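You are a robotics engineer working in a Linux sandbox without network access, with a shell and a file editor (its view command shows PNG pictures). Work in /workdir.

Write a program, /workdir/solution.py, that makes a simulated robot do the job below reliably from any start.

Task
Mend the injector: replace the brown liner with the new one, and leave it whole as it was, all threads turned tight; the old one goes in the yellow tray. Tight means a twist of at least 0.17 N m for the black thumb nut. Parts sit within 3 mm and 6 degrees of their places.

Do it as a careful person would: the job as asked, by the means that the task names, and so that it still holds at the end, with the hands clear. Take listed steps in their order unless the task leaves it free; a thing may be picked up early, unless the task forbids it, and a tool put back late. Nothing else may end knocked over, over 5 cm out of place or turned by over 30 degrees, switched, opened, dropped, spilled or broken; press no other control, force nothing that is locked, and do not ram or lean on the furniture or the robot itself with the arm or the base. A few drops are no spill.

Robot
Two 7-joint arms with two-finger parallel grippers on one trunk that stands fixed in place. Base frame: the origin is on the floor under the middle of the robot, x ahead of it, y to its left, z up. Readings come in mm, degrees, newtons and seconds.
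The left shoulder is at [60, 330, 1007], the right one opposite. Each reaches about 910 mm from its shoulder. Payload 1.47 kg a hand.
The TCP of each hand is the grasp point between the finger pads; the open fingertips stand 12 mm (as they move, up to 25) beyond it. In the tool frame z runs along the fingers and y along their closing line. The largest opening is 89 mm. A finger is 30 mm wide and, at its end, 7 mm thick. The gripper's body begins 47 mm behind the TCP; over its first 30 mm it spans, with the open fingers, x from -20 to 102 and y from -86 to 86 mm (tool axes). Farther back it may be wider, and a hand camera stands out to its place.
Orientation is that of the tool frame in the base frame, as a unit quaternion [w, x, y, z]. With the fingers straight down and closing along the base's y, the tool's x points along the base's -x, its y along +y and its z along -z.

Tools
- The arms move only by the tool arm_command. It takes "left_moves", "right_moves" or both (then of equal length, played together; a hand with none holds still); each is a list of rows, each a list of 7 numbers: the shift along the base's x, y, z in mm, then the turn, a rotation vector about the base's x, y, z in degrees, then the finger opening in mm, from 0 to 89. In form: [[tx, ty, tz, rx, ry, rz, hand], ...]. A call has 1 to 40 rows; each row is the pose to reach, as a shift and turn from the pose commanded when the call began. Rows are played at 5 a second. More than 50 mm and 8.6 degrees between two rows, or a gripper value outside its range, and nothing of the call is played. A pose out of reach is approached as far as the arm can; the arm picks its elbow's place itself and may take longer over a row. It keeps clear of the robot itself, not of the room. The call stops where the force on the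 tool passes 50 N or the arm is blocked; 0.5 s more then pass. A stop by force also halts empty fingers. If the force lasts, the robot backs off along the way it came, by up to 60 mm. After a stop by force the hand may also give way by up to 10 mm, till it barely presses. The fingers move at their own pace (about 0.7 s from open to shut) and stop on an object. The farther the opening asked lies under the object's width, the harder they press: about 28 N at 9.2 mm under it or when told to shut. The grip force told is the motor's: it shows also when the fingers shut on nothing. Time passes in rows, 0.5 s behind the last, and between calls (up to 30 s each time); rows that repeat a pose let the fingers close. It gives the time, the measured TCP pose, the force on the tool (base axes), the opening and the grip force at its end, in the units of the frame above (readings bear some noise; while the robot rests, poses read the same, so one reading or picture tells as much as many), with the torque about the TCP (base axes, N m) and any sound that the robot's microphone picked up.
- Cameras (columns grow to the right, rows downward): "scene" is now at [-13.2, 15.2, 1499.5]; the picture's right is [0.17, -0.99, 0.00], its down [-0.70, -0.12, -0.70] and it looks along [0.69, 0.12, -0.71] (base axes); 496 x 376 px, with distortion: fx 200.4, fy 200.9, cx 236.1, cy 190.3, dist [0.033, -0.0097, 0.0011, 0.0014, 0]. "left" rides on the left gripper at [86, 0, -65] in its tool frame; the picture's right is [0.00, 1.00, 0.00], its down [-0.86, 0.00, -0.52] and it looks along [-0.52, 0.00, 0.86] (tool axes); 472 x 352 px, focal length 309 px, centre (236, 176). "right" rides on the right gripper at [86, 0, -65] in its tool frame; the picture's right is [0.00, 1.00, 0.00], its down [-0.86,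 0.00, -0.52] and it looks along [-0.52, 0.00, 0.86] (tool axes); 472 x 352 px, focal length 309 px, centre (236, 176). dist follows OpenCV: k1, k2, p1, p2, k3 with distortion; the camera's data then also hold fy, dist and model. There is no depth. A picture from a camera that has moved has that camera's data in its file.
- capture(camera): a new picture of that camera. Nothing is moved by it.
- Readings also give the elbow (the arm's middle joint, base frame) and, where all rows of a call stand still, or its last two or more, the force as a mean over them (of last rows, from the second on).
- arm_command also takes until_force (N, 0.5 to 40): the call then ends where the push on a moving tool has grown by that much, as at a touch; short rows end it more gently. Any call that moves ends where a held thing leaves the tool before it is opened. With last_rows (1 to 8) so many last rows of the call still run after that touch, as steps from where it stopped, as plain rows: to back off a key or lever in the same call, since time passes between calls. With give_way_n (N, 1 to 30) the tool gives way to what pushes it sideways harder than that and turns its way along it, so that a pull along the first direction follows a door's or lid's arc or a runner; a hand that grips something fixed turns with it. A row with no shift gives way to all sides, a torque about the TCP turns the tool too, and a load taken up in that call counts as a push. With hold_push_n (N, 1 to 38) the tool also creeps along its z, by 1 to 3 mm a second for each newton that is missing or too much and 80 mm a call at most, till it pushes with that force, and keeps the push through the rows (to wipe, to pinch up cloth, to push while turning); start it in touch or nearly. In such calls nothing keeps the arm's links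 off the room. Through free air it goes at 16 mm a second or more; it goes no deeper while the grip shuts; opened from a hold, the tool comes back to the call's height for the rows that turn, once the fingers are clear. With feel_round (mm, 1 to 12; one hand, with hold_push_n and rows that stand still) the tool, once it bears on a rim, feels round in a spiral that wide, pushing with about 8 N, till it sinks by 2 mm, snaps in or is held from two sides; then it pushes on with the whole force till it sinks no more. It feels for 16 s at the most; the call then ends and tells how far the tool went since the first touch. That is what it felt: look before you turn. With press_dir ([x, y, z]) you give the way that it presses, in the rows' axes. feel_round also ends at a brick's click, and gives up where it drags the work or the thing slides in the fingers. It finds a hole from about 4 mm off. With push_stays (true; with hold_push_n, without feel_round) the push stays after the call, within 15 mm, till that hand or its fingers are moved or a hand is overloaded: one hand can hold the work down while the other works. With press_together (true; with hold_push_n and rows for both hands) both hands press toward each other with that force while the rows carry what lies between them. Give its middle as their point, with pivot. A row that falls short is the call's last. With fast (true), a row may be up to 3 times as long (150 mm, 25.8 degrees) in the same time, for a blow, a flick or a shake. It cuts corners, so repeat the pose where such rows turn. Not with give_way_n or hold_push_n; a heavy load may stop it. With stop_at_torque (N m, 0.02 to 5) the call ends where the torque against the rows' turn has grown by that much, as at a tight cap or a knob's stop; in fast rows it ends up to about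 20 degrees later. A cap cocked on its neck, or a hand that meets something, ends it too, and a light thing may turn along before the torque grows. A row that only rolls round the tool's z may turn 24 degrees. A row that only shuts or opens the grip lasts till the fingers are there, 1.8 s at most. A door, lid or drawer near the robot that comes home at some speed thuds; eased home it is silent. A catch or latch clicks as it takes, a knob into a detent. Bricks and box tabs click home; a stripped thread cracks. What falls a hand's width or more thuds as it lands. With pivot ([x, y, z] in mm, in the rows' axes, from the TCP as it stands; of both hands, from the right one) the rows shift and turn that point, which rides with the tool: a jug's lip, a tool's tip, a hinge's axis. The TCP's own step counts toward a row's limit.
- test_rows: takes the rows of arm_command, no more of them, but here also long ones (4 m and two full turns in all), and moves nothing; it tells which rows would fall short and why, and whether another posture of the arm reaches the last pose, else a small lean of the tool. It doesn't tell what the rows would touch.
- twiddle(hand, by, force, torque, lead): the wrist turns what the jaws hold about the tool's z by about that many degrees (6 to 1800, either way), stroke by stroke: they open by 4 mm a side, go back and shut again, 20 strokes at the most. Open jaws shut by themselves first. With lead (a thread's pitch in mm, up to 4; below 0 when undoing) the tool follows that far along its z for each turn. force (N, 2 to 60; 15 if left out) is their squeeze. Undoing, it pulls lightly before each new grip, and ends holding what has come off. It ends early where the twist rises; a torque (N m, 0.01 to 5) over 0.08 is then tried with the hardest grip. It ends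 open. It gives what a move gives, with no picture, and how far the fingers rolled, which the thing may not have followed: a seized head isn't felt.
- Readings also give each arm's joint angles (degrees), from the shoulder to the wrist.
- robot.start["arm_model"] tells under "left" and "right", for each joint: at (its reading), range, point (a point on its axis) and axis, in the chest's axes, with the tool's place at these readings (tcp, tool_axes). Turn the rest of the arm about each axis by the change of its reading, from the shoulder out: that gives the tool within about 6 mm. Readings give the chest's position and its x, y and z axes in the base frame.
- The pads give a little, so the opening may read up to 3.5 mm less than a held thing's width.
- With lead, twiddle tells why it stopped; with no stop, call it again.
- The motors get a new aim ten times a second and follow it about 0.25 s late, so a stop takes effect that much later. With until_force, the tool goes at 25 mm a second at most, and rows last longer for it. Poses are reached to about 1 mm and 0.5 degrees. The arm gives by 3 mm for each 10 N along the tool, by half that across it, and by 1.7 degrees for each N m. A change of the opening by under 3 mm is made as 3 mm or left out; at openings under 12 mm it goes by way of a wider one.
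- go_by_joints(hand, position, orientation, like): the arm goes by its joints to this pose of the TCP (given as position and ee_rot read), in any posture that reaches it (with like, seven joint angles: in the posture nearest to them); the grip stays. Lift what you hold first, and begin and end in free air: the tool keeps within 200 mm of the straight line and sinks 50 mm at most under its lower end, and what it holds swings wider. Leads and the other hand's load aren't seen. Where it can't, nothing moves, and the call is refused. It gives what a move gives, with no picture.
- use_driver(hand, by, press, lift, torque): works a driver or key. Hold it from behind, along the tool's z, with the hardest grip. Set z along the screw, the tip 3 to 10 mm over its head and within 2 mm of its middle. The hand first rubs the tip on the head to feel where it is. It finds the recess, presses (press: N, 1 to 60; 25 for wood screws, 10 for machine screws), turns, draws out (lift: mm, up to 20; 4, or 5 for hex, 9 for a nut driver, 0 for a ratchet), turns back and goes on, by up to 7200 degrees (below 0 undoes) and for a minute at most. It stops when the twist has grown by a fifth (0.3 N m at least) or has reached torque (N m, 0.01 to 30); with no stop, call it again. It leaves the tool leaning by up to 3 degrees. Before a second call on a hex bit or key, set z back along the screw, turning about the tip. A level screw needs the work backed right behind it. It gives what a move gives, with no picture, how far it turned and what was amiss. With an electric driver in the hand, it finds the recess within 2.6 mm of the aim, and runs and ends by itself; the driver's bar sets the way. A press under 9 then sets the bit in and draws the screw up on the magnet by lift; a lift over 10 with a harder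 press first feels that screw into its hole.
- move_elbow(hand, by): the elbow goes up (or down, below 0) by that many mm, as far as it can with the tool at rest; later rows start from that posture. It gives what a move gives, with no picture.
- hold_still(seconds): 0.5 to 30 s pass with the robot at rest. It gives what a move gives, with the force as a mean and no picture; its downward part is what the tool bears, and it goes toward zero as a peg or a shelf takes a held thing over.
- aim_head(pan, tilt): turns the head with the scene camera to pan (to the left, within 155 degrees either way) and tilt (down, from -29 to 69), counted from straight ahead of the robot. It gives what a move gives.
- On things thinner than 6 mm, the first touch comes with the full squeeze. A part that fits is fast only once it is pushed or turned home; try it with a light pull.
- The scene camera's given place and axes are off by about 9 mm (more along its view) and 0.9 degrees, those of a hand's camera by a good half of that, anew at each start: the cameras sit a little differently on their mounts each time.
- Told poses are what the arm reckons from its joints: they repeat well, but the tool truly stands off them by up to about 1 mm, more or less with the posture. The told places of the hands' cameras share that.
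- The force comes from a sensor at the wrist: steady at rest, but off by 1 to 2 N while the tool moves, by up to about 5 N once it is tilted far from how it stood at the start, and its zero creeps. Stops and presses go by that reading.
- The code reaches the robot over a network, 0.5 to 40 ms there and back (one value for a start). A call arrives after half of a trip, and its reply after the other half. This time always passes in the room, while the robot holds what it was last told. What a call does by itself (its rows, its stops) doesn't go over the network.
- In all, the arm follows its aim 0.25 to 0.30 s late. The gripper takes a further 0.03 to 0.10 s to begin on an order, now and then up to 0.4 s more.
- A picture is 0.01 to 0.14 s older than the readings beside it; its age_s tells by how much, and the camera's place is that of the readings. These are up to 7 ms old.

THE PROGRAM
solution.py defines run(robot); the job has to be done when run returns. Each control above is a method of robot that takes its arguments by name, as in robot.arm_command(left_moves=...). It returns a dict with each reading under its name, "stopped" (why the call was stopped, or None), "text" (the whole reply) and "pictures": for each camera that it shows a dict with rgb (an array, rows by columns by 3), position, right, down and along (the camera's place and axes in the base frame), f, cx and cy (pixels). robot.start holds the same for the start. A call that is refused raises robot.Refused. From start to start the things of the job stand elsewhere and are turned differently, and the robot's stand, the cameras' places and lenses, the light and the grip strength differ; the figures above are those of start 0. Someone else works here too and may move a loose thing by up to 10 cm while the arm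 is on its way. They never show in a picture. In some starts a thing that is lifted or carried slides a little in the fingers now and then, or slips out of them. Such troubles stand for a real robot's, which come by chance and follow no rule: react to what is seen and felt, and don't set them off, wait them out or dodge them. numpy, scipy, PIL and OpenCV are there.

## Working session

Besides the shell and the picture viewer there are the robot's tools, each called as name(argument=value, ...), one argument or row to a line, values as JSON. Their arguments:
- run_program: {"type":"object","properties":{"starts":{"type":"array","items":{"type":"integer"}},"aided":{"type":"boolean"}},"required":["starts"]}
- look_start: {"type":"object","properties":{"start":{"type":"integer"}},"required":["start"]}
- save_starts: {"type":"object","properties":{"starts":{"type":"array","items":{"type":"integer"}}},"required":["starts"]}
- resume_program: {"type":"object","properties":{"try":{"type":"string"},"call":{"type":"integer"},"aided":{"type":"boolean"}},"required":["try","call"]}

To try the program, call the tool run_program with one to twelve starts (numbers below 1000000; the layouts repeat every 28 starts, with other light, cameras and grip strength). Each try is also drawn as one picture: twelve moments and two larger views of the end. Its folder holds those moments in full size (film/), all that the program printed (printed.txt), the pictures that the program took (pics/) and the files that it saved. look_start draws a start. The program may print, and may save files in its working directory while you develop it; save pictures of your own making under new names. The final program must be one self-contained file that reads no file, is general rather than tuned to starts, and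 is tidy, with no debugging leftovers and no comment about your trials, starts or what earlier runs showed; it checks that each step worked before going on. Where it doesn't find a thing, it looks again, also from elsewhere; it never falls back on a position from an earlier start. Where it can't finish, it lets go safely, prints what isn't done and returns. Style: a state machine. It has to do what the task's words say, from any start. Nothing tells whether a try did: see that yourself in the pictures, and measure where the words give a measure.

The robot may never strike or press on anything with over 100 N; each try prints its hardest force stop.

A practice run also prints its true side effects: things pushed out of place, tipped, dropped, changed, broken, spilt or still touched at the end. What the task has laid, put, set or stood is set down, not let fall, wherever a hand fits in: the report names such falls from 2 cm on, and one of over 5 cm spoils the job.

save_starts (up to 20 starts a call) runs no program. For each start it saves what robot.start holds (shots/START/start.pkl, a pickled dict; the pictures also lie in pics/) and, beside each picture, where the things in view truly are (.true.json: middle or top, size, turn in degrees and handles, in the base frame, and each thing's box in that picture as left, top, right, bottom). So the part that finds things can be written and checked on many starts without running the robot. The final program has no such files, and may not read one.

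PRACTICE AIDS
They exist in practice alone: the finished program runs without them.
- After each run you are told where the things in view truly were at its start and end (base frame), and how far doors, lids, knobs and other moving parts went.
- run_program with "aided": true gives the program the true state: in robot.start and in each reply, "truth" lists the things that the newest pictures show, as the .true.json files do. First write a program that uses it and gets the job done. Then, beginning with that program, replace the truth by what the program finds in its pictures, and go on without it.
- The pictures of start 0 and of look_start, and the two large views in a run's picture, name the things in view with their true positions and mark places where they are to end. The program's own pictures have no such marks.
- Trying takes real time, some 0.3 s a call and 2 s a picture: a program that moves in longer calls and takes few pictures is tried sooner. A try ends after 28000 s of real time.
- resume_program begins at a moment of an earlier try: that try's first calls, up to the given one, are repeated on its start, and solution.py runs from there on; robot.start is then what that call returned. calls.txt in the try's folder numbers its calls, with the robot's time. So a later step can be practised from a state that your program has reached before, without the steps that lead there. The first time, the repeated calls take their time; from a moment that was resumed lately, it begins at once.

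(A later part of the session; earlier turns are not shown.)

run_program(
  starts=[0,2,5,6,11,14,20,24],
  aided=true,
)

```text
start 0: the program ran to its end; ended at 30 s after 25 calls; force stops 0; side effects: none; picture: runs/012_start0/film.png
truly, at the start (base frame, mm): injector body middle [670.0, 250.0, 799.0], turned -100.0 degrees; new liner middle [742.0, 424.0, 793.0], turned -76.0 degrees; injector head middle [670.0, 250.0, 844.0], turned -100.0 degrees; black thumb nut middle [678.0, 294.0, 846.0], turned -100.0 degrees; black thumb nut middle [662.0, 206.0, 846.0], turned -100.0 degrees; split scrap top [714.0, 18.0, 754.0], turned -89.0 degrees; yellow tray middle [714.0, 18.0, 762.0], turned -89.0 degrees; liner holder middle [742.0, 424.0, 767.0], turned -76.0 degrees
truly, at the end (base frame, mm): injector body middle [670.0, 250.0, 799.0], turned -100.0 degrees; new liner middle [742.0, 424.0, 793.0], turned -76.0 degrees; injector head middle [670.0, 250.0, 844.0], turned -100.0 degrees; black thumb nut middle [678.0, 294.0, 846.0], turned -100.0 degrees; black thumb nut middle [662.0, 206.0, 846.0], turned -100.0 degrees; split scrap top [714.0, 18.0, 754.0], turned -89.0 degrees; liner holder middle [742.0, 424.0, 767.0], turned -76.0 degrees; yellow tray middle [714.0, 18.0, 762.0], turned -89.0 degrees; injector leaflet middle [1036.0, 409.0, 883.0], turned -91.0 degrees; preparation rack middle [990.0, 50.0, 761.0], turned -90.0 degrees; headspace vial middle [955.0, -60.0, 787.0], turned -90.0 degrees
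[9 13s v2] body 0.61 [662. 252.   0.] 80.0
[9 13s v2] tray 0.82 [716.  22.   0.] 0.0
[9 13s v2] rod 0.46 [744. 424.   0.]
real time 15 s

start 2: the program ran to its end; ended at 26 s after 25 calls; force stops 0; side effects: none; picture: runs/012_start2/film.png
truly, at the start (base frame, mm): injector body middle [733.0, 204.0, 799.0], turned -91.0 degrees; new liner middle [681.0, 358.0, 793.0], turned -94.0 degrees; injector head middle [733.0, 204.0, 844.0], turned -91.0 degrees; black thumb nut middle [733.0, 249.0, 846.0], turned -91.0 degrees; black thumb nut middle [732.0, 159.0, 846.0], turned -91.0 degrees; split scrap top [645.0, -85.0, 754.0], turned -84.0 degrees; yellow tray middle [645.0, -85.0, 762.0], turned -84.0 degrees
truly, at the end (base frame, mm): injector body middle [733.0, 204.0, 799.0], turned -91.0 degrees; new liner middle [681.0, 358.0, 793.0], turned -94.0 degrees; injector head middle [733.0, 204.0, 844.0], turned -91.0 degrees; black thumb nut middle [733.0, 249.0, 846.0], turned -91.0 degrees; black thumb nut middle [732.0, 159.0, 846.0], turned -91.0 degrees; split scrap top [645.0, -85.0, 754.0], turned -84.0 degrees; liner holder middle [681.0, 358.0, 767.0], turned -94.0 degrees; injector leaflet middle [930.0, 334.0, 883.0], turned -84.0 degrees; preparation rack middle [940.0, 0.0, 761.0], turned -90.0 degrees; yellow tray middle [645.0, -85.0, 762.0], turned -84.0 degrees; headspace vial middle [905.0, -110.0, 787.0], turned -90.0 degrees; headspace vial middle [913.0, -162.0, 787.0], turned -90.0 degrees
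[9 10s v2] body 0.71 [726. 202.   0.] 88.0
[9 10s v2] tray 0.84 [646. -88.   0.] 4.0
[9 10s v2] rod 0.87 [678. 354.   0.]
real time 16 s

start 5: the program ran to its end; ended at 25 s after 25 calls; force stops 0; side effects: none; picture: runs/012_start5/film.png
truly, at the start (base frame, mm): injector body middle [549.0, 16.0, 799.0], turned -120.0 degrees; new liner middle [631.0, 223.0, 793.0], turned -82.0 degrees; injector head middle [549.0, 16.0, 844.0], turned -120.0 degrees; black thumb nut middle [571.0, 55.0, 846.0], turned -120.0 degrees; black thumb nut middle [526.0, -23.0, 846.0], turned -120.0 degrees; split scrap top [642.0, -209.0, 754.0], turned -83.0 degrees; liner holder middle [631.0, 223.0, 767.0], turned -82.0 degrees; yellow tray middle [642.0, -209.0, 762.0], turned -83.0 degrees
truly, at the end (base frame, mm): injector body middle [549.0, 16.0, 799.0], turned -120.0 degrees; new liner middle [631.0, 223.0, 793.0], turned -82.0 degrees; injector head middle [549.0, 16.0, 844.0], turned -120.0 degrees; black thumb nut middle [571.0, 55.0, 846.0], turned -120.0 degrees; black thumb nut middle [526.0, -23.0, 846.0], turned -120.0 degrees; split scrap top [642.0, -209.0, 754.0], turned -83.0 degrees; liner holder middle [631.0, 223.0, 767.0], turned -82.0 degrees; yellow tray middle [642.0, -209.0, 762.0], turned -83.0 degrees; injector leaflet middle [889.0, 187.0, 883.0], turned -88.0 degrees; preparation rack middle [890.0, -150.0, 761.0], turned -90.0 degrees; headspace vial middle [855.0, -260.0, 787.0], turned -90.0 degrees
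[9 10s v2] body 0.71 [548.  12.   0.] 60.0
[9 10s v2] tray 0.64 [ 646. -200.    0.] 8.0
[9 10s v2] rod 0.62 [628. 222.   0.]
real time 16 s

start 6: the program ran to its end; ended at 30 s after 25 calls; force stops 0; side effects: none; picture: runs/012_start6/film.png
truly, at the start (base frame, mm): injector body middle [520.0, 132.0, 799.0], turned -51.0 degrees; new liner middle [598.0, 370.0, 793.0], turned -81.0 degrees; injector head middle [520.0, 132.0, 844.0], turned -51.0 degrees; black thumb nut middle [492.0, 166.0, 846.0], turned -51.0 degrees; black thumb nut middle [549.0, 97.0, 846.0], turned -51.0 degrees; split scrap top [571.0, -70.0, 754.0], turned -85.0 degrees; liner holder middle [598.0, 370.0, 767.0], turned -81.0 degrees; yellow tray middle [571.0, -70.0, 762.0], turned -85.0 degrees; injector leaflet middle [818.0, 338.0, 883.0], turned -85.0 degrees
truly, at the end (base frame, mm): injector body middle [520.0, 132.0, 799.0], turned -51.0 degrees; new liner middle [598.0, 370.0, 793.0], turned -81.0 degrees; injector head middle [520.0, 132.0, 844.0], turned -51.0 degrees; black thumb nut middle [492.0, 166.0, 846.0], turned -51.0 degrees; black thumb nut middle [549.0, 97.0, 846.0], turned -51.0 degrees; split scrap top [571.0, -70.0, 754.0], turned -85.0 degrees; yellow tray middle [571.0, -70.0, 762.0], turned -85.0 degrees; liner holder middle [598.0, 370.0, 767.0], turned -81.0 degrees; injector leaflet middle [818.0, 338.0, 883.0], turned -85.0 degrees; preparation rack middle [840.0, 0.0, 761.0], turned -90.0 degrees; headspace cap middle [805.0, -110.0, 821.0], turned -90.0 degrees; headspace vial middle [805.0, -110.0, 787.0], turned -90.0 degrees; headspace cap middle [813.0, -162.0, 821.0], turned -90.0 degrees; headspace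 vial middle [813.0, -162.0, 787.0], turned -90.0 degrees
[9 15s v2] body 0.77 [520. 132.   0.] 128.0
[9 15s v2] tray 0.87 [570. -70.   0.] 0.0
[9 15s v2] rod 0.66 [598. 370.   0.]
real time 16 s

start 11: the program ran to its end; ended at 30 s after 25 calls; force stops 0; side effects: none; picture: runs/012_start11/film.png
truly, at the start (base frame, mm): injector body middle [651.0, 209.0, 799.0], turned -142.0 degrees; new liner middle [671.0, 353.0, 793.0], turned -90.0 degrees; injector head middle [651.0, 209.0, 844.0], turned -142.0 degrees; black thumb nut middle [686.0, 237.0, 846.0], turned -142.0 degrees; black thumb nut middle [615.0, 182.0, 846.0], turned -142.0 degrees; split scrap top [683.0, -38.0, 754.0], turned -75.0 degrees; liner holder middle [671.0, 353.0, 767.0], turned -90.0 degrees; yellow tray middle [683.0, -38.0, 762.0], turned -75.0 degrees
truly, at the end (base frame, mm): injector body middle [651.0, 209.0, 799.0], turned -142.0 degrees; injector head middle [651.0, 209.0, 844.0], turned -142.0 degrees; black thumb nut middle [686.0, 237.0, 846.0], turned -142.0 degrees; black thumb nut middle [615.0, 182.0, 846.0], turned -142.0 degrees; split scrap top [683.0, -38.0, 754.0], turned -75.0 degrees; liner holder middle [671.0, 353.0, 767.0], turned -90.0 degrees; yellow tray middle [683.0, -38.0, 762.0], turned -75.0 degrees; injector leaflet middle [915.0, 369.0, 883.0], turned -85.0 degrees; preparation rack middle [940.0, 0.0, 761.0], turned -90.0 degrees; headspace vial middle [905.0, -110.0, 787.0], turned -90.0 degrees
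[9 14s v2] body 0.73 [648. 208.   0.] 36.0
[9 14s v2] tray 0.85 [688. -38.   0.] 16.0
[9 14s v2] rod 0.62 [674. 354.   0.]
real time 17 s

start 14: the program ran to its end; ended at 25 s after 25 calls; force stops 0; side effects: none; picture: runs/012_start14/film.png
truly, at the start (base frame, mm): injector body middle [661.0, -52.0, 799.0], turned -78.0 degrees; new liner middle [704.0, 227.0, 793.0], turned -102.0 degrees; injector head middle [661.0, -52.0, 844.0], turned -78.0 degrees; black thumb nut middle [652.0, -8.0, 846.0], turned -78.0 degrees; black thumb nut middle [671.0, -96.0, 846.0], turned -78.0 degrees; split scrap top [750.0, -224.0, 754.0], turned -105.0 degrees; liner holder middle [704.0, 227.0, 767.0], turned -102.0 degrees
truly, at the end (base frame, mm): injector body middle [661.0, -52.0, 799.0], turned -78.0 degrees; injector head middle [661.0, -52.0, 844.0], turned -78.0 degrees; black thumb nut middle [652.0, -8.0, 846.0], turned -78.0 degrees; black thumb nut middle [671.0, -96.0, 846.0], turned -78.0 degrees; split scrap top [750.0, -224.0, 754.0], turned -105.0 degrees; yellow tray middle [750.0, -224.0, 762.0], turned -105.0 degrees; liner holder middle [704.0, 227.0, 767.0], turned -102.0 degrees; preparation rack middle [990.0, -150.0, 761.0], turned -90.0 degrees; injector leaflet middle [992.0, 166.0, 883.0], turned -94.0 degrees; headspace vial middle [955.0, -260.0, 787.0], turned -90.0 degrees; headspace vial middle [963.0, -312.0, 787.0], turned -90.0 degrees
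[9 9s v2] body 0.62 [658. -42.   0.] 104.0
[9 9s v2] tray 0.65 [ 762. -212.    0.] 164.0
[9 9s v2] rod 0.51 [700. 236.   0.]
real time 14 s

start 20: the program ran to its end; ended at 26 s after 25 calls; force stops 0; side effects: none; picture: runs/012_start20/film.png
truly, at the start (base frame, mm): injector body middle [695.0, 62.0, 799.0], turned -59.0 degrees; new liner middle [691.0, 269.0, 793.0], turned -89.0 degrees; injector head middle [695.0, 62.0, 844.0], turned -59.0 degrees; black thumb nut middle [672.0, 101.0, 846.0], turned -59.0 degrees; black thumb nut middle [718.0, 23.0, 846.0], turned -59.0 degrees; split scrap top [631.0, -173.0, 754.0], turned -99.0 degrees; liner holder middle [691.0, 269.0, 767.0], turned -89.0 degrees; yellow tray middle [631.0, -173.0, 762.0], turned -99.0 degrees
truly, at the end (base frame, mm): injector body middle [695.0, 62.0, 799.0], turned -59.0 degrees; new liner middle [691.0, 269.0, 793.0], turned -89.0 degrees; injector head middle [695.0, 62.0, 844.0], turned -59.0 degrees; black thumb nut middle [672.0, 101.0, 846.0], turned -59.0 degrees; black thumb nut middle [718.0, 23.0, 846.0], turned -59.0 degrees; split scrap top [631.0, -173.0, 754.0], turned -99.0 degrees; liner holder middle [691.0, 269.0, 767.0], turned -89.0 degrees; yellow tray middle [631.0, -173.0, 762.0], turned -99.0 degrees; vial cap middle [904.0, -93.0, 782.0], turned -90.0 degrees; sample vial middle [904.0, -93.0, 768.0], turned -90.0 degrees; preparation rack middle [940.0, -100.0, 761.0], turned -90.0 degrees; headspace cap middle [905.0, -210.0, 821.0], turned -90.0 degrees; injector leaflet middle [976.0, 273.0, 883.0], turned -89.0 degrees; headspace vial middle [905.0, -210.0, 787.0], turned -90.0 degrees; headspace cap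 middle [913.0, -262.0, 821.0], turned -90.0 degrees; headspace vial middle [913.0, -262.0, 787.0], turned -90.0 degrees
[9 10s v2] body 0.67 [688.  58.   0.] 120.0
[9 10s v2] tray 0.84 [ 628. -174.    0.] 168.0
[9 10s v2] rod 0.52 [688. 264.   0.]
real time 15 s

start 24: the program ran to its end; ended at 26 s after 25 calls; force stops 0; side effects: none; picture: runs/012_start24/film.png
truly, at the start (base frame, mm): injector body middle [688.0, 10.0, 799.0], turned -86.0 degrees; new liner middle [698.0, 275.0, 793.0], turned -113.0 degrees; injector head middle [688.0, 10.0, 844.0], turned -86.0 degrees; black thumb nut middle [685.0, 55.0, 846.0], turned -86.0 degrees; black thumb nut middle [691.0, -35.0, 846.0], turned -86.0 degrees; split scrap top [672.0, -156.0, 754.0], turned -84.0 degrees; yellow tray middle [672.0, -156.0, 762.0], turned -84.0 degrees; liner holder middle [698.0, 275.0, 767.0], turned -113.0 degrees
truly, at the end (base frame, mm): injector body middle [688.0, 10.0, 799.0], turned -86.0 degrees; injector head middle [688.0, 10.0, 844.0], turned -86.0 degrees; black thumb nut middle [685.0, 55.0, 846.0], turned -86.0 degrees; black thumb nut middle [691.0, -35.0, 846.0], turned -86.0 degrees; split scrap top [672.0, -156.0, 754.0], turned -84.0 degrees; yellow tray middle [672.0, -156.0, 762.0], turned -84.0 degrees; vial cap middle [904.0, -50.0, 782.0], turned -90.0 degrees; sample vial middle [904.0, -50.0, 768.0], turned -90.0 degrees; liner holder middle [698.0, 275.0, 767.0], turned -113.0 degrees; vial cap middle [947.0, -50.0, 782.0], turned -90.0 degrees; sample vial middle [904.0, -151.0, 768.0], turned -90.0 degrees; injector leaflet middle [913.0, 227.0, 883.0], turned -103.0 degrees; preparation rack middle [940.0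, -100.0, 761.0], turned -90.0 degrees; headspace vial middle [905.0, -210.0, 787.0], turned -90.0 degrees; headspace vial middle [913.0, -262.0, 787.0], turned -90.0 degrees; headspace vial middle [905.0, -314.0, 787.0], turned -90.0 degrees
[9 11s v2] body 0.66 [678.  12.   0.] 92.0
[9 11s v2] tray 0.8 [ 672. -154.    0.] 0.0
[9 11s v2] rod 0.82 [692. 274.   0.]
real time 15 s
```

```bash
cd /workdir; ls dev runs; cat dev/build.sh; cat dev/p1_geom.py dev/p2_model.py
```

```text
dev:
all.py
base.py
build.sh
debug.py
mont.py
ortho.py
p1_geom.py
p2_model.py
p3_fit.py
p4_find.py
p5_hand.py
t_dims.py
t_model.py
x_calib.py

runs:
002_start1
004_start6
005_start9
006_start9
007_start9
008_start9
009_start9
010_start9
011_start9
012_start0
012_start11
012_start14
012_start2
012_start20
012_start24
012_start5
012_start6
#!/bin/bash
# build.sh [final]  : debug build keeps lines with dbg( ; final drops them
cd /workdir/dev
cat p1_geom.py p2_model.py p3_fit.py p4_find.py p5_hand.py ${JOB:-p6_job.py} > all.py
if [ "$1" = final ]; then grep -v 'dbg(' all.py > ../solution.py; else cat all.py debug.py > ../solution.py; fi
python3 -m py_compile ../solution.py
import cv2
import numpy as np
from scipy.spatial.transform import Rotation

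BENCH = 750.0
UP = np.array([0.0, 0.0, 1.0])


# ---------------------------------------------------------------- poses (4 x 4 matrices, mm and degrees)

def shift(x=0.0, y=0.0, z=0.0):
    pose = np.eye(4)
    pose[:3, 3] = x, y, z
    return pose


def turn(x=0.0, y=0.0, z=0.0):
    pose = np.eye(4)
    pose[:3, :3] = Rotation.from_rotvec([x, y, z], degrees=True).as_matrix()
    return pose


def inverse(pose):
    back = np.eye(4)
    back[:3, :3] = pose[:3, :3].T
    back[:3, 3] = -pose[:3, :3].T @ pose[:3, 3]
    return back


def apply(pose, points):
    return np.asarray(points, float) @ pose[:3, :3].T + pose[:3, 3]


def nudge(six):
    return shift(*six[:3]) @ turn(*six[3:])


def rotvec(pose):
    return Rotation.from_matrix(pose[:3, :3]).as_rotvec(degrees=True)


def bearing(vector):
    return float(np.degrees(np.arctan2(vector[1], vector[0])))


def heading(degrees):
    return np.array([np.cos(np.radians(degrees)), np.sin(np.radians(degrees)), 0.0])


def wrap(degrees, period=360.0):
    return (degrees + period / 2) % period - period / 2


def length(vector):
    return float(np.linalg.norm(vector))


# ---------------------------------------------------------------- shapes

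def disc(diameter, x=0.0, corners=24):
    angles = np.arange(corners) * 2 * np.pi / corners
    return np.stack([x + diameter / 2 * np.cos(angles), diameter / 2 * np.sin(angles)], 1)


def slab(long, wide, radius=0.0):
    points = []
    for quarter, (sx, sy) in enumerate([(1, 1), (-1, 1), (-1, -1), (1, -1)]):
        middle = np.array([sx * (long / 2 - radius), sy * (wide / 2 - radius)])
        for angle in np.linspace(0, 90, 5) if radius else [0]:
            points.append(middle + radius * heading(90 * quarter + angle)[:2])
    return np.array(points)


class Prism:
    """A convex outline drawn out from z = low to z = high. A flat one is a mark on a face."""

    def __init__(self, colour, outline, low, high):
        self.colour, self.outline, self.low, self.high = colour, outline, low, high
        sides = np.roll(outline, -1, 0) - outline
        normals = np.stack([sides[:, 1], -sides[:, 0], 0 * sides[:, 0]], 1)
        normals /= np.linalg.norm(normals, axis=1)[:, None]
        self.normals = np.vstack([normals, UP, -UP])
        self.offsets = np.r_[(normals[:, :2] * outline).sum(1), high, -low]
        self.middle = np.r_[outline.mean(0), (low + high) / 2]

    def entry(self, eye, rays, grow=0.0):
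        """For each ray, the multiple of it at which it enters the prism (inf for a miss)."""
        room = self.offsets + grow - self.normals @ eye
        rate = rays @ self.normals.T
        rate[np.abs(rate) < 1e-9] = 1e-9
        reach = room / rate
        enter = np.where(rate < 0, reach, -np.inf).max(1)
        leave = np.where(rate > 0, reach, np.inf).min(1)
        return np.where((enter <= leave + 1e-9) & (leave > 0), enter, np.inf)

    def distance(self, points):
        return (points @ self.normals.T - self.offsets).max(1)

    def corners(self):
        return np.vstack([np.c_[self.outline, np.full(len(self.outline), z)] for z in (self.low, self.high)])

    def silhouette(self, eye, spacing):
        """Points on the outline seen from the eye, and the outline's direction at each."""
        count = len(self.outline)
        facing = self.normals @ eye > self.offsets
        side, lower, upper = facing[:count], *np.split(self.corners(), 2)
        if self.low == self.high:
            edges = [(upper, np.roll(upper, -1, 0), np.full(count, facing[-2]))]
        else:
            edges = [(upper, np.roll(upper, -1, 0), side != facing[-2]),
                     (lower, np.roll(lower, -1, 0), side != facing[-1]),
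                     (lower, upper, side != np.roll(side, 1))]
        points, tangents = [np.zeros((0, 3))], [np.zeros((0, 3))]
        for starts, ends, used in edges:
            for start, end in zip(starts[used], ends[used]):
                span = length(end - start)
                steps = max(1, int(span / spacing))
                points.append(start + np.outer((np.arange(steps) + 0.5) / steps, end - start))
                tangents.append(np.tile((end - start) / span, (steps, 1)))
        return np.vstack(points), np.vstack(tangents)


def moved(shape, x=0.0, z=0.0):
    return [Prism(prism.colour, prism.outline + [x, 0], prism.low + z, prism.high + z) for prism in shape]


# Each shape stands on z = 0 of its own frame. The injector's bar runs along its x.
PLATE_TOP, FLANGE_TOP, STUD_TOP, STUD_X = 10.5, 76.0, 99.0, 45.0
LINER_LENGTH, HOLDER_TOP, HOLDER_FLOOR, TRAY_FLOOR, TRAY_RIM = 78.0, 35.0, 4.0, 4.0, 24.0
BODY = [Prism('teal', slab(150, 120), 0, PLATE_TOP),
        Prism('column', slab(48, 44.5, 3), PLATE_TOP, 68.5),
        Prism('grey', slab(115, 36.5, 9), 68.5, FLANGE_TOP),
        *(Prism('steel', disc(5, x, 8), FLANGE_TOP, STUD_TOP) for x in (STUD_X, -STUD_X))]
HEAD = [Prism('grey', slab(112, 30.2, 8), 0, 10), Prism('grey', disc(21), 10, 22.5),
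        Prism('green', disc(20.3), 22.5, 35.5), Prism('red', disc(5.2, 0, 12), 36, 36),
        *(Prism('hole', disc(5.5, x, 12), 10, 10) for x in (STUD_X, -STUD_X))]
NUT = [Prism('black', disc(13), 0, 6.5), Prism('black', disc(24.4), 6.5, 20)]
RING = [Prism('black', disc(15.7), 0, 8.6)]
OLD_LINER = [Prism('brown', disc(6.35, 0, 12), 0, LINER_LENGTH)]
NEW_LINER = [Prism('blue', disc(6.35, 0, 12), 0, LINER_LENGTH)]
HOLDER = [Prism('white', disc(92), 0, HOLDER_TOP)]
TRAY = [Prism('yellow', slab(130, 110), 0, TRAY_FLOOR),
        *(Prism('yellow', slab(4, 110) + [x, 0], 0, TRAY_RIM) for x in (63, -63)),
        *(Prism('yellow', slab(130, 4) + [0, y], 0, TRAY_RIM) for y in (53, -53))]


def fingertip(opening):
    """How far the fingertips stand beyond the TCP."""
    return float(np.interp(opening, [25, 33, 40, 60, 89], [24.7, 24.2, 23.7, 20.6, 11.6]))


def finger_shape(opening, grow=0.0):
    """Pads, ribs and links of both fingers in the tool's frame."""
    tip, shape = fingertip(opening), []
    for side in (1, -1):
        for wide, thick, low, high in ((30, 7, tip - 40, tip), (22, 12.5, tip - 40, tip - 9), (30, 38, -60, tip - 32)):
            outline = slab(wide + 2 * grow, thick + grow) + [0, side * (opening + thick + grow) / 2]
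            shape.append(Prism('finger', outline, low, high + grow))
    return shape


def contrast_table():
    """The step of colour, as weights of red, green and blue, from a face to what lies beside it."""
    brightness = np.ones(3) / 3
    table = {('red', 'green'): np.array([-0.5, 0.5, 0.0]), ('hole', 'grey'): brightness}
    for dark in ('black', 'teal', 'brown'):
        for light in ('grey', 'bench', 'white', 'yellow'):
            table[dark, light], table[light, dark] = brightness, -brightness
    for light in ('grey', 'bench', 'white'):
        table['green', light] = np.array([0.7, -0.3, 0.0])
        table['blue', light] = np.array([0.7, 0.0, -0.3])
    table['black', 'teal'] = np.array([0.0, 0.5, 0.5])
    table['blue', 'teal'] = np.array([0.0, 0.0, -1.0])
    table['brown', 'teal'] = np.array([-0.5, 0.25, 0.25])
    return table


CONTRAST = contrast_table()
WEAK_EDGE = 3.0
PIXEL_ORIGIN = -0.5
```

```bash
cd /workdir; cat dev/p3_fit.py dev/p4_find.py
```

```text
# ---------------------------------------------------------------- pictures and fitting shapes to them

class Picture:
    """A picture with its camera's pose (x right, y down, z along the view)."""

    def __init__(self, data):
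        self.rgb = np.asarray(data['rgb'], np.float32)
        self.focal = np.array([data['f'], data.get('fy', data['f'])], float)
        self.centre = np.array([data['cx'], data['cy']], float)
        self.dist = np.array(data.get('dist', np.zeros(5)), float)
        self.told = shift(*data['position'])
        axes = np.stack([data['right'], data['down'], data['along']], 1)
        self.told[:3, :3] = Rotation.from_matrix(axes).as_matrix()
        self.pose = self.told
        self.tool = None
        self.fingers = []

    def pixels(self, local):
        """Pixel places of points given in the camera's own frame."""
        x, y = (local[..., axis] / np.maximum(local[..., 2], 1.0) for axis in (0, 1))
        k1, k2, p1, p2, _ = self.dist
        r2 = np.minimum(x * x + y * y, 4.0)
        gain = 1 + k1 * r2 + k2 * r2 * r2
        bent = np.stack([x * gain + 2 * p1 * x * y + p2 * (r2 + 2 * x * x),
                         y * gain + p1 * (r2 + 2 * y * y) + 2 * p2 * x * y], -1)
        return bent * self.focal + self.centre + PIXEL_ORIGIN

    def project(self, points):
        return self.pixels(apply(inverse(self.pose), points))

    def rays(self, pixels):
        flat = (np.asarray(pixels, float) - self.centre - PIXEL_ORIGIN) / self.focal
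        return np.c_[flat, np.ones(len(flat))] @ self.pose[:3, :3].T

    def inside(self, pixels, margin=0.0):
        size = np.array(self.rgb.shape[1::-1]) - 1
        return ((pixels >= margin) & (pixels <= size - margin)).all(-1)

    def sample(self, pixels):
        pixels = pixels.astype(np.float32)
        return cv2.remap(self.rgb, pixels[..., 0], pixels[..., 1], cv2.INTER_LINEAR, borderMode=cv2.BORDER_REPLICATE)


def cast(picture, pixels, scene):
    """For each pixel, the index in the scene (a list of prisms with poses) of what it shows, or -1."""
    rays, eye = picture.rays(pixels), picture.pose[:3, 3]
    depths = np.full((len(scene) + 1, len(rays)), 1e6)
    for index, (prism, pose) in enumerate(scene):
        grow = 0.05 if prism.low == prism.high else 0.0
        back = inverse(pose)
        depths[index + 1] = prism.entry(apply(back, eye), rays @ back[:3, :3].T, grow)
    return depths.argmin(0) - 1


def placed(shape, pose):
    return [(prism, pose) for prism in shape]


def edge_samples(picture, shape, pose, others, spacing):
    """Where the shape's outline should show with clear contrast: its points in the shape's frame, the
    outward direction in the picture and the expected step of colour."""
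    scene = placed(shape, pose) + others + picture.fingers
    eye = apply(inverse(pose), picture.pose[:3, 3])
    found = [(index, *prism.silhouette(eye, spacing)) for index, prism in enumerate(shape)]
    owner = np.concatenate([np.full(len(points), index) for index, points, _ in found])
    points, tangents = (np.vstack([item[k] for item in found]) for k in (1, 2))
    pixels = picture.project(apply(pose, points))
    along = picture.project(apply(pose, points + 0.1 * tangents)) - pixels
    along /= np.linalg.norm(along, axis=1)[:, None] + 1e-9
    outward = np.stack([along[:, 1], -along[:, 0]], 1)
    middles = picture.project(apply(pose, np.array([prism.middle for prism in shape])))[owner]
    outward *= np.sign(((pixels - middles) * outward).sum(1))[:, None]
    probes = [pixels + outward * offset for offset in (-0.3, -2.0, 0.3, 3.0)]
    shown = cast(picture, np.vstack(probes), scene).reshape(4, -1)
    names = np.array([prism.colour for prism, _ in scene] + ['bench'])[shown]
    keep = picture.inside(pixels, 4) & (shown[0] == owner) & (names[1] == names[0]) & (names[2] == names[3])
    steps = np.array([CONTRAST.get(pair, np.zeros(3)) for pair in zip(names[0], names[3])]).reshape(-1, 3)
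    keep &= steps.any(1)
    return points[keep], outward[keep], steps[keep]


def find_edges(picture, pixels, outward, steps, radius):
    """How far outward of each pixel the edge lies, and how strong it is."""
    offsets = np.arange(-radius - 1, radius + 1.01, 0.5)
    along = np.stack([-outward[:, 1], outward[:, 0]], 1)
    line = pixels[:, None] + outward[:, None] * offsets[None, :, None]
    colours = sum(picture.sample(line + along[:, None] * side) for side in (-1, 0, 1)) / 3
    profile = (colours * steps[:, None]).sum(2)
    slope = profile[:, 2:] - profile[:, :-2]
    nearness = 1 - 0.3 * (offsets[2:-2] / radius) ** 2
    best = (slope[:, 1:-1] * nearness).argmax(1) + 1
    before, peak, after = (slope[np.arange(len(best)), best + k] for k in (-1, 0, 1))
    fine = np.clip(0.5 * (after - before) / np.maximum(2 * peak - before - after, 1e-6), -1, 1)
    return offsets[best + 1] + 0.5 * fine, peak


def fit_edges(items, sigmas, radii, spacing=2.5):
    """Finds the numbers that lay the shapes' outlines on the pictures' edges.

    Each item is (picture, shape, others, locate); locate(numbers) gives the camera's pose and the
    shape's. The numbers start at zero and are held there loosely by their sigmas. Returns them and, for
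    each item, the share and the count of its outline's points that lie on an edge."""
    sigmas = np.array(sigmas, float)
    numbers = np.zeros(len(sigmas))

    def pixels_of(picture, locate, points, values):
        camera, pose = locate(values)
        return picture.pixels(apply(inverse(camera) @ pose, points))

    for radius in radii:
        rows, misses, weights, owners = [], [], [], []
        for index, (picture, shape, others, locate) in enumerate(items):
            picture.pose, pose = locate(numbers)
            points, outward, steps = edge_samples(picture, shape, pose, others, spacing)
            if len(points):
                pixels = pixels_of(picture, locate, points, numbers)
                miss, strength = find_edges(picture, pixels, outward, steps, radius)
                moved = [pixels_of(picture, locate, points, numbers + 0.01 * unit) for unit in np.eye(len(numbers))]
                rows.append(np.stack([((new - pixels) * outward).sum(1) / 0.01 for new in moved], 1))
                misses.append(miss)
                weights.append(np.clip((strength - WEAK_EDGE) / (2 * WEAK_EDGE), 0, 1))
                owners.append(np.full(len(points), index))
        if not rows:
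            return numbers, [(0.0, 0)] * len(items)
        jacobian, miss, weight, owner = np.vstack(rows), *map(np.concatenate, (misses, weights, owners))
        step = np.zeros(len(numbers))
        for scale in np.geomspace(radius, max(0.5, radius / 6), 6):
            trust = weight / (1 + ((miss - jacobian @ step) / scale) ** 2) ** 2
            step = np.linalg.solve(jacobian.T * trust @ jacobian + np.diag(sigmas ** -2),
                                   jacobian.T @ (trust * miss) - numbers / sigmas ** 2)
        numbers = numbers + step
    good = (np.abs(miss - jacobian @ step) < 1.0) & (weight > 0)
    return numbers, [(good[owner == k].sum() / max(1, (owner == k).sum()), int(good[owner == k].sum()))
                     for k in range(len(items))]


# ---------------------------------------------------------------- finding things by colour

def colour_maps(picture):
    """For each colour, how much each pixel looks like it (0 to 1), judged against the bench's white."""
    rgb = cv2.GaussianBlur(picture.rgb, (0, 0), 0.6)
    flat = rgb[::3, ::3].reshape(-1, 3)
    level = flat.mean(1)
    white = np.median(flat[(level >= np.percentile(level, 70)) & (level <= np.percentile(level, 92))], 0)
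    red, green, blue = np.moveaxis(rgb / white, 2, 0)
    light = (red + green + blue) / 3
    spread = np.maximum(np.maximum(red, green), blue) - np.minimum(np.minimum(red, green), blue)

    def ramp(value, low, high):
        return np.clip((value - low) / (high - low), 0, 1)

    cool = (np.minimum(green, blue) - red) / (light + 0.1)
    return {'teal': ramp(cool, 0.04, 0.12) * ramp(light, 0.65, 0.5) * ramp(np.abs(green - blue), 0.14, 0.08),
            'yellow': ramp((np.minimum(red, green) - blue) / (light + 0.1), 0.3, 0.5),
            'green': ramp((green - np.maximum(red, blue)) / (light + 0.1), 0.1, 0.22),
            'blue': ramp((blue - red) / (light + 0.1), 0.08, 0.3) * ramp(blue - green, 0.0, 0.05),
            'brown': ramp((red - blue) / (light + 0.1), 0.15, 0.3) * ramp(red, 0.7, 0.55),
            'black': ramp(light, 0.48, 0.36) * ramp(spread / (light + 0.1), 0.2, 0.12),
            'bench': ramp(light, 0.6, 0.72) * ramp(spread, 0.18, 0.12)}


def open_view(picture):
    """Where the picture isn't covered by the fingers."""
    free = np.ones(picture.rgb.shape[:2], np.uint8)
    for prism, pose in picture.fingers:
        cv2.fillConvexPoly(free, cv2.convexHull(picture.project(apply(pose, prism.corners())).astype(np.int32)), 0)
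    return cv2.erode(free, np.ones((5, 5), np.uint8)).astype(np.float32)


class Plan:
    """The pictures' colours laid out on a grid over the part of the bench that the hand can work on."""
    CELL = 2.0
    XS, YS = np.arange(330, 900, CELL), np.arange(-480, 680, CELL)
    GRID = np.stack([*np.meshgrid(XS, YS, indexing='ij'), np.zeros((len(XS), len(YS)))], -1)

    def __init__(self, pictures):
        self.views = [(picture, colour_maps(picture), open_view(picture)) for picture in pictures]

    def layers(self, colour, height):
        """For each picture, the colour's map on the plane at this height, and where it is in view."""
        for picture, maps, free in self.views:
            local = apply(inverse(picture.pose), self.GRID + height * UP)
            pixels = picture.pixels(local).astype(np.float32)
            seen = (cv2.remap(free, pixels, None, cv2.INTER_LINEAR) > 0.99) & (local[..., 2] > 20)
            yield cv2.remap(maps[colour].astype(np.float32), pixels, None, cv2.INTER_LINEAR) * seen, seen

    def layer(self, colour, height):
        values, seen = (np.sum(stack, 0) for stack in zip(*self.layers(colour, height)))
        return (values / np.maximum(seen, 1)).astype(np.float32), seen > 0

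    def find_slab(self, colour, long, wide, height):
        """The best match of a coloured rectangle with bench round it: its score, place and bearing."""
        inner, seen = self.layer(colour, height)
        outer = self.layer('bench', height)[0] - inner
        span = np.arange(-60, 61) * self.CELL
        dx, dy = np.meshgrid(span, span, indexing='ij')
        best = (-1.0, None, 0.0)
        for yaw in np.arange(0, 180, 4.0):
            c, s, _ = heading(yaw)
            gap = np.maximum(np.abs(dx * c + dy * s) - long / 2, np.abs(dy * c - dx * s) - wide / 2)
            bands = [((gap > low) & (gap < high)).astype(np.float32) for low, high in ((-24, -1), (1, 12))]
            score = sum(cv2.filter2D(image, -1, band / band.sum(), borderType=cv2.BORDER_CONSTANT)
                        for image, band in zip((1.4 * inner, 0.6 * outer), bands)) / 2
            cell = np.unravel_index(score.argmax(), score.shape)
            if score[cell] > best[0]:
                best = (float(score[cell]), self.GRID[cell], yaw)
        return best

    def find_rod(self, colour, low, high):
        """The best match of a thin upright rod of this colour between two heights: its score and place."""
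        stack = [self.layer(colour, height)[0] for height in np.linspace(low, high, 6)]
        thin = [image - cv2.morphologyEx(image, cv2.MORPH_OPEN, np.ones((11, 11), np.uint8)) for image in stack]
        score = cv2.GaussianBlur(0.5 * (np.mean(thin, 0) + np.min(thin, 0)), (0, 0), 0.8)
        cell = np.unravel_index(score.argmax(), score.shape)
        return float(score[cell]), self.GRID[cell]

    def room(self):
        """For each cell, the distance to the nearest that isn't seen to be bare bench."""
        bare = cv2.medianBlur((self.layer('bench', BENCH)[0] > 0.4).astype(np.uint8), 3)
        return cv2.distanceTransform(np.pad(bare, 1), cv2.DIST_L2, 5)[1:-1, 1:-1] * self.CELL
```

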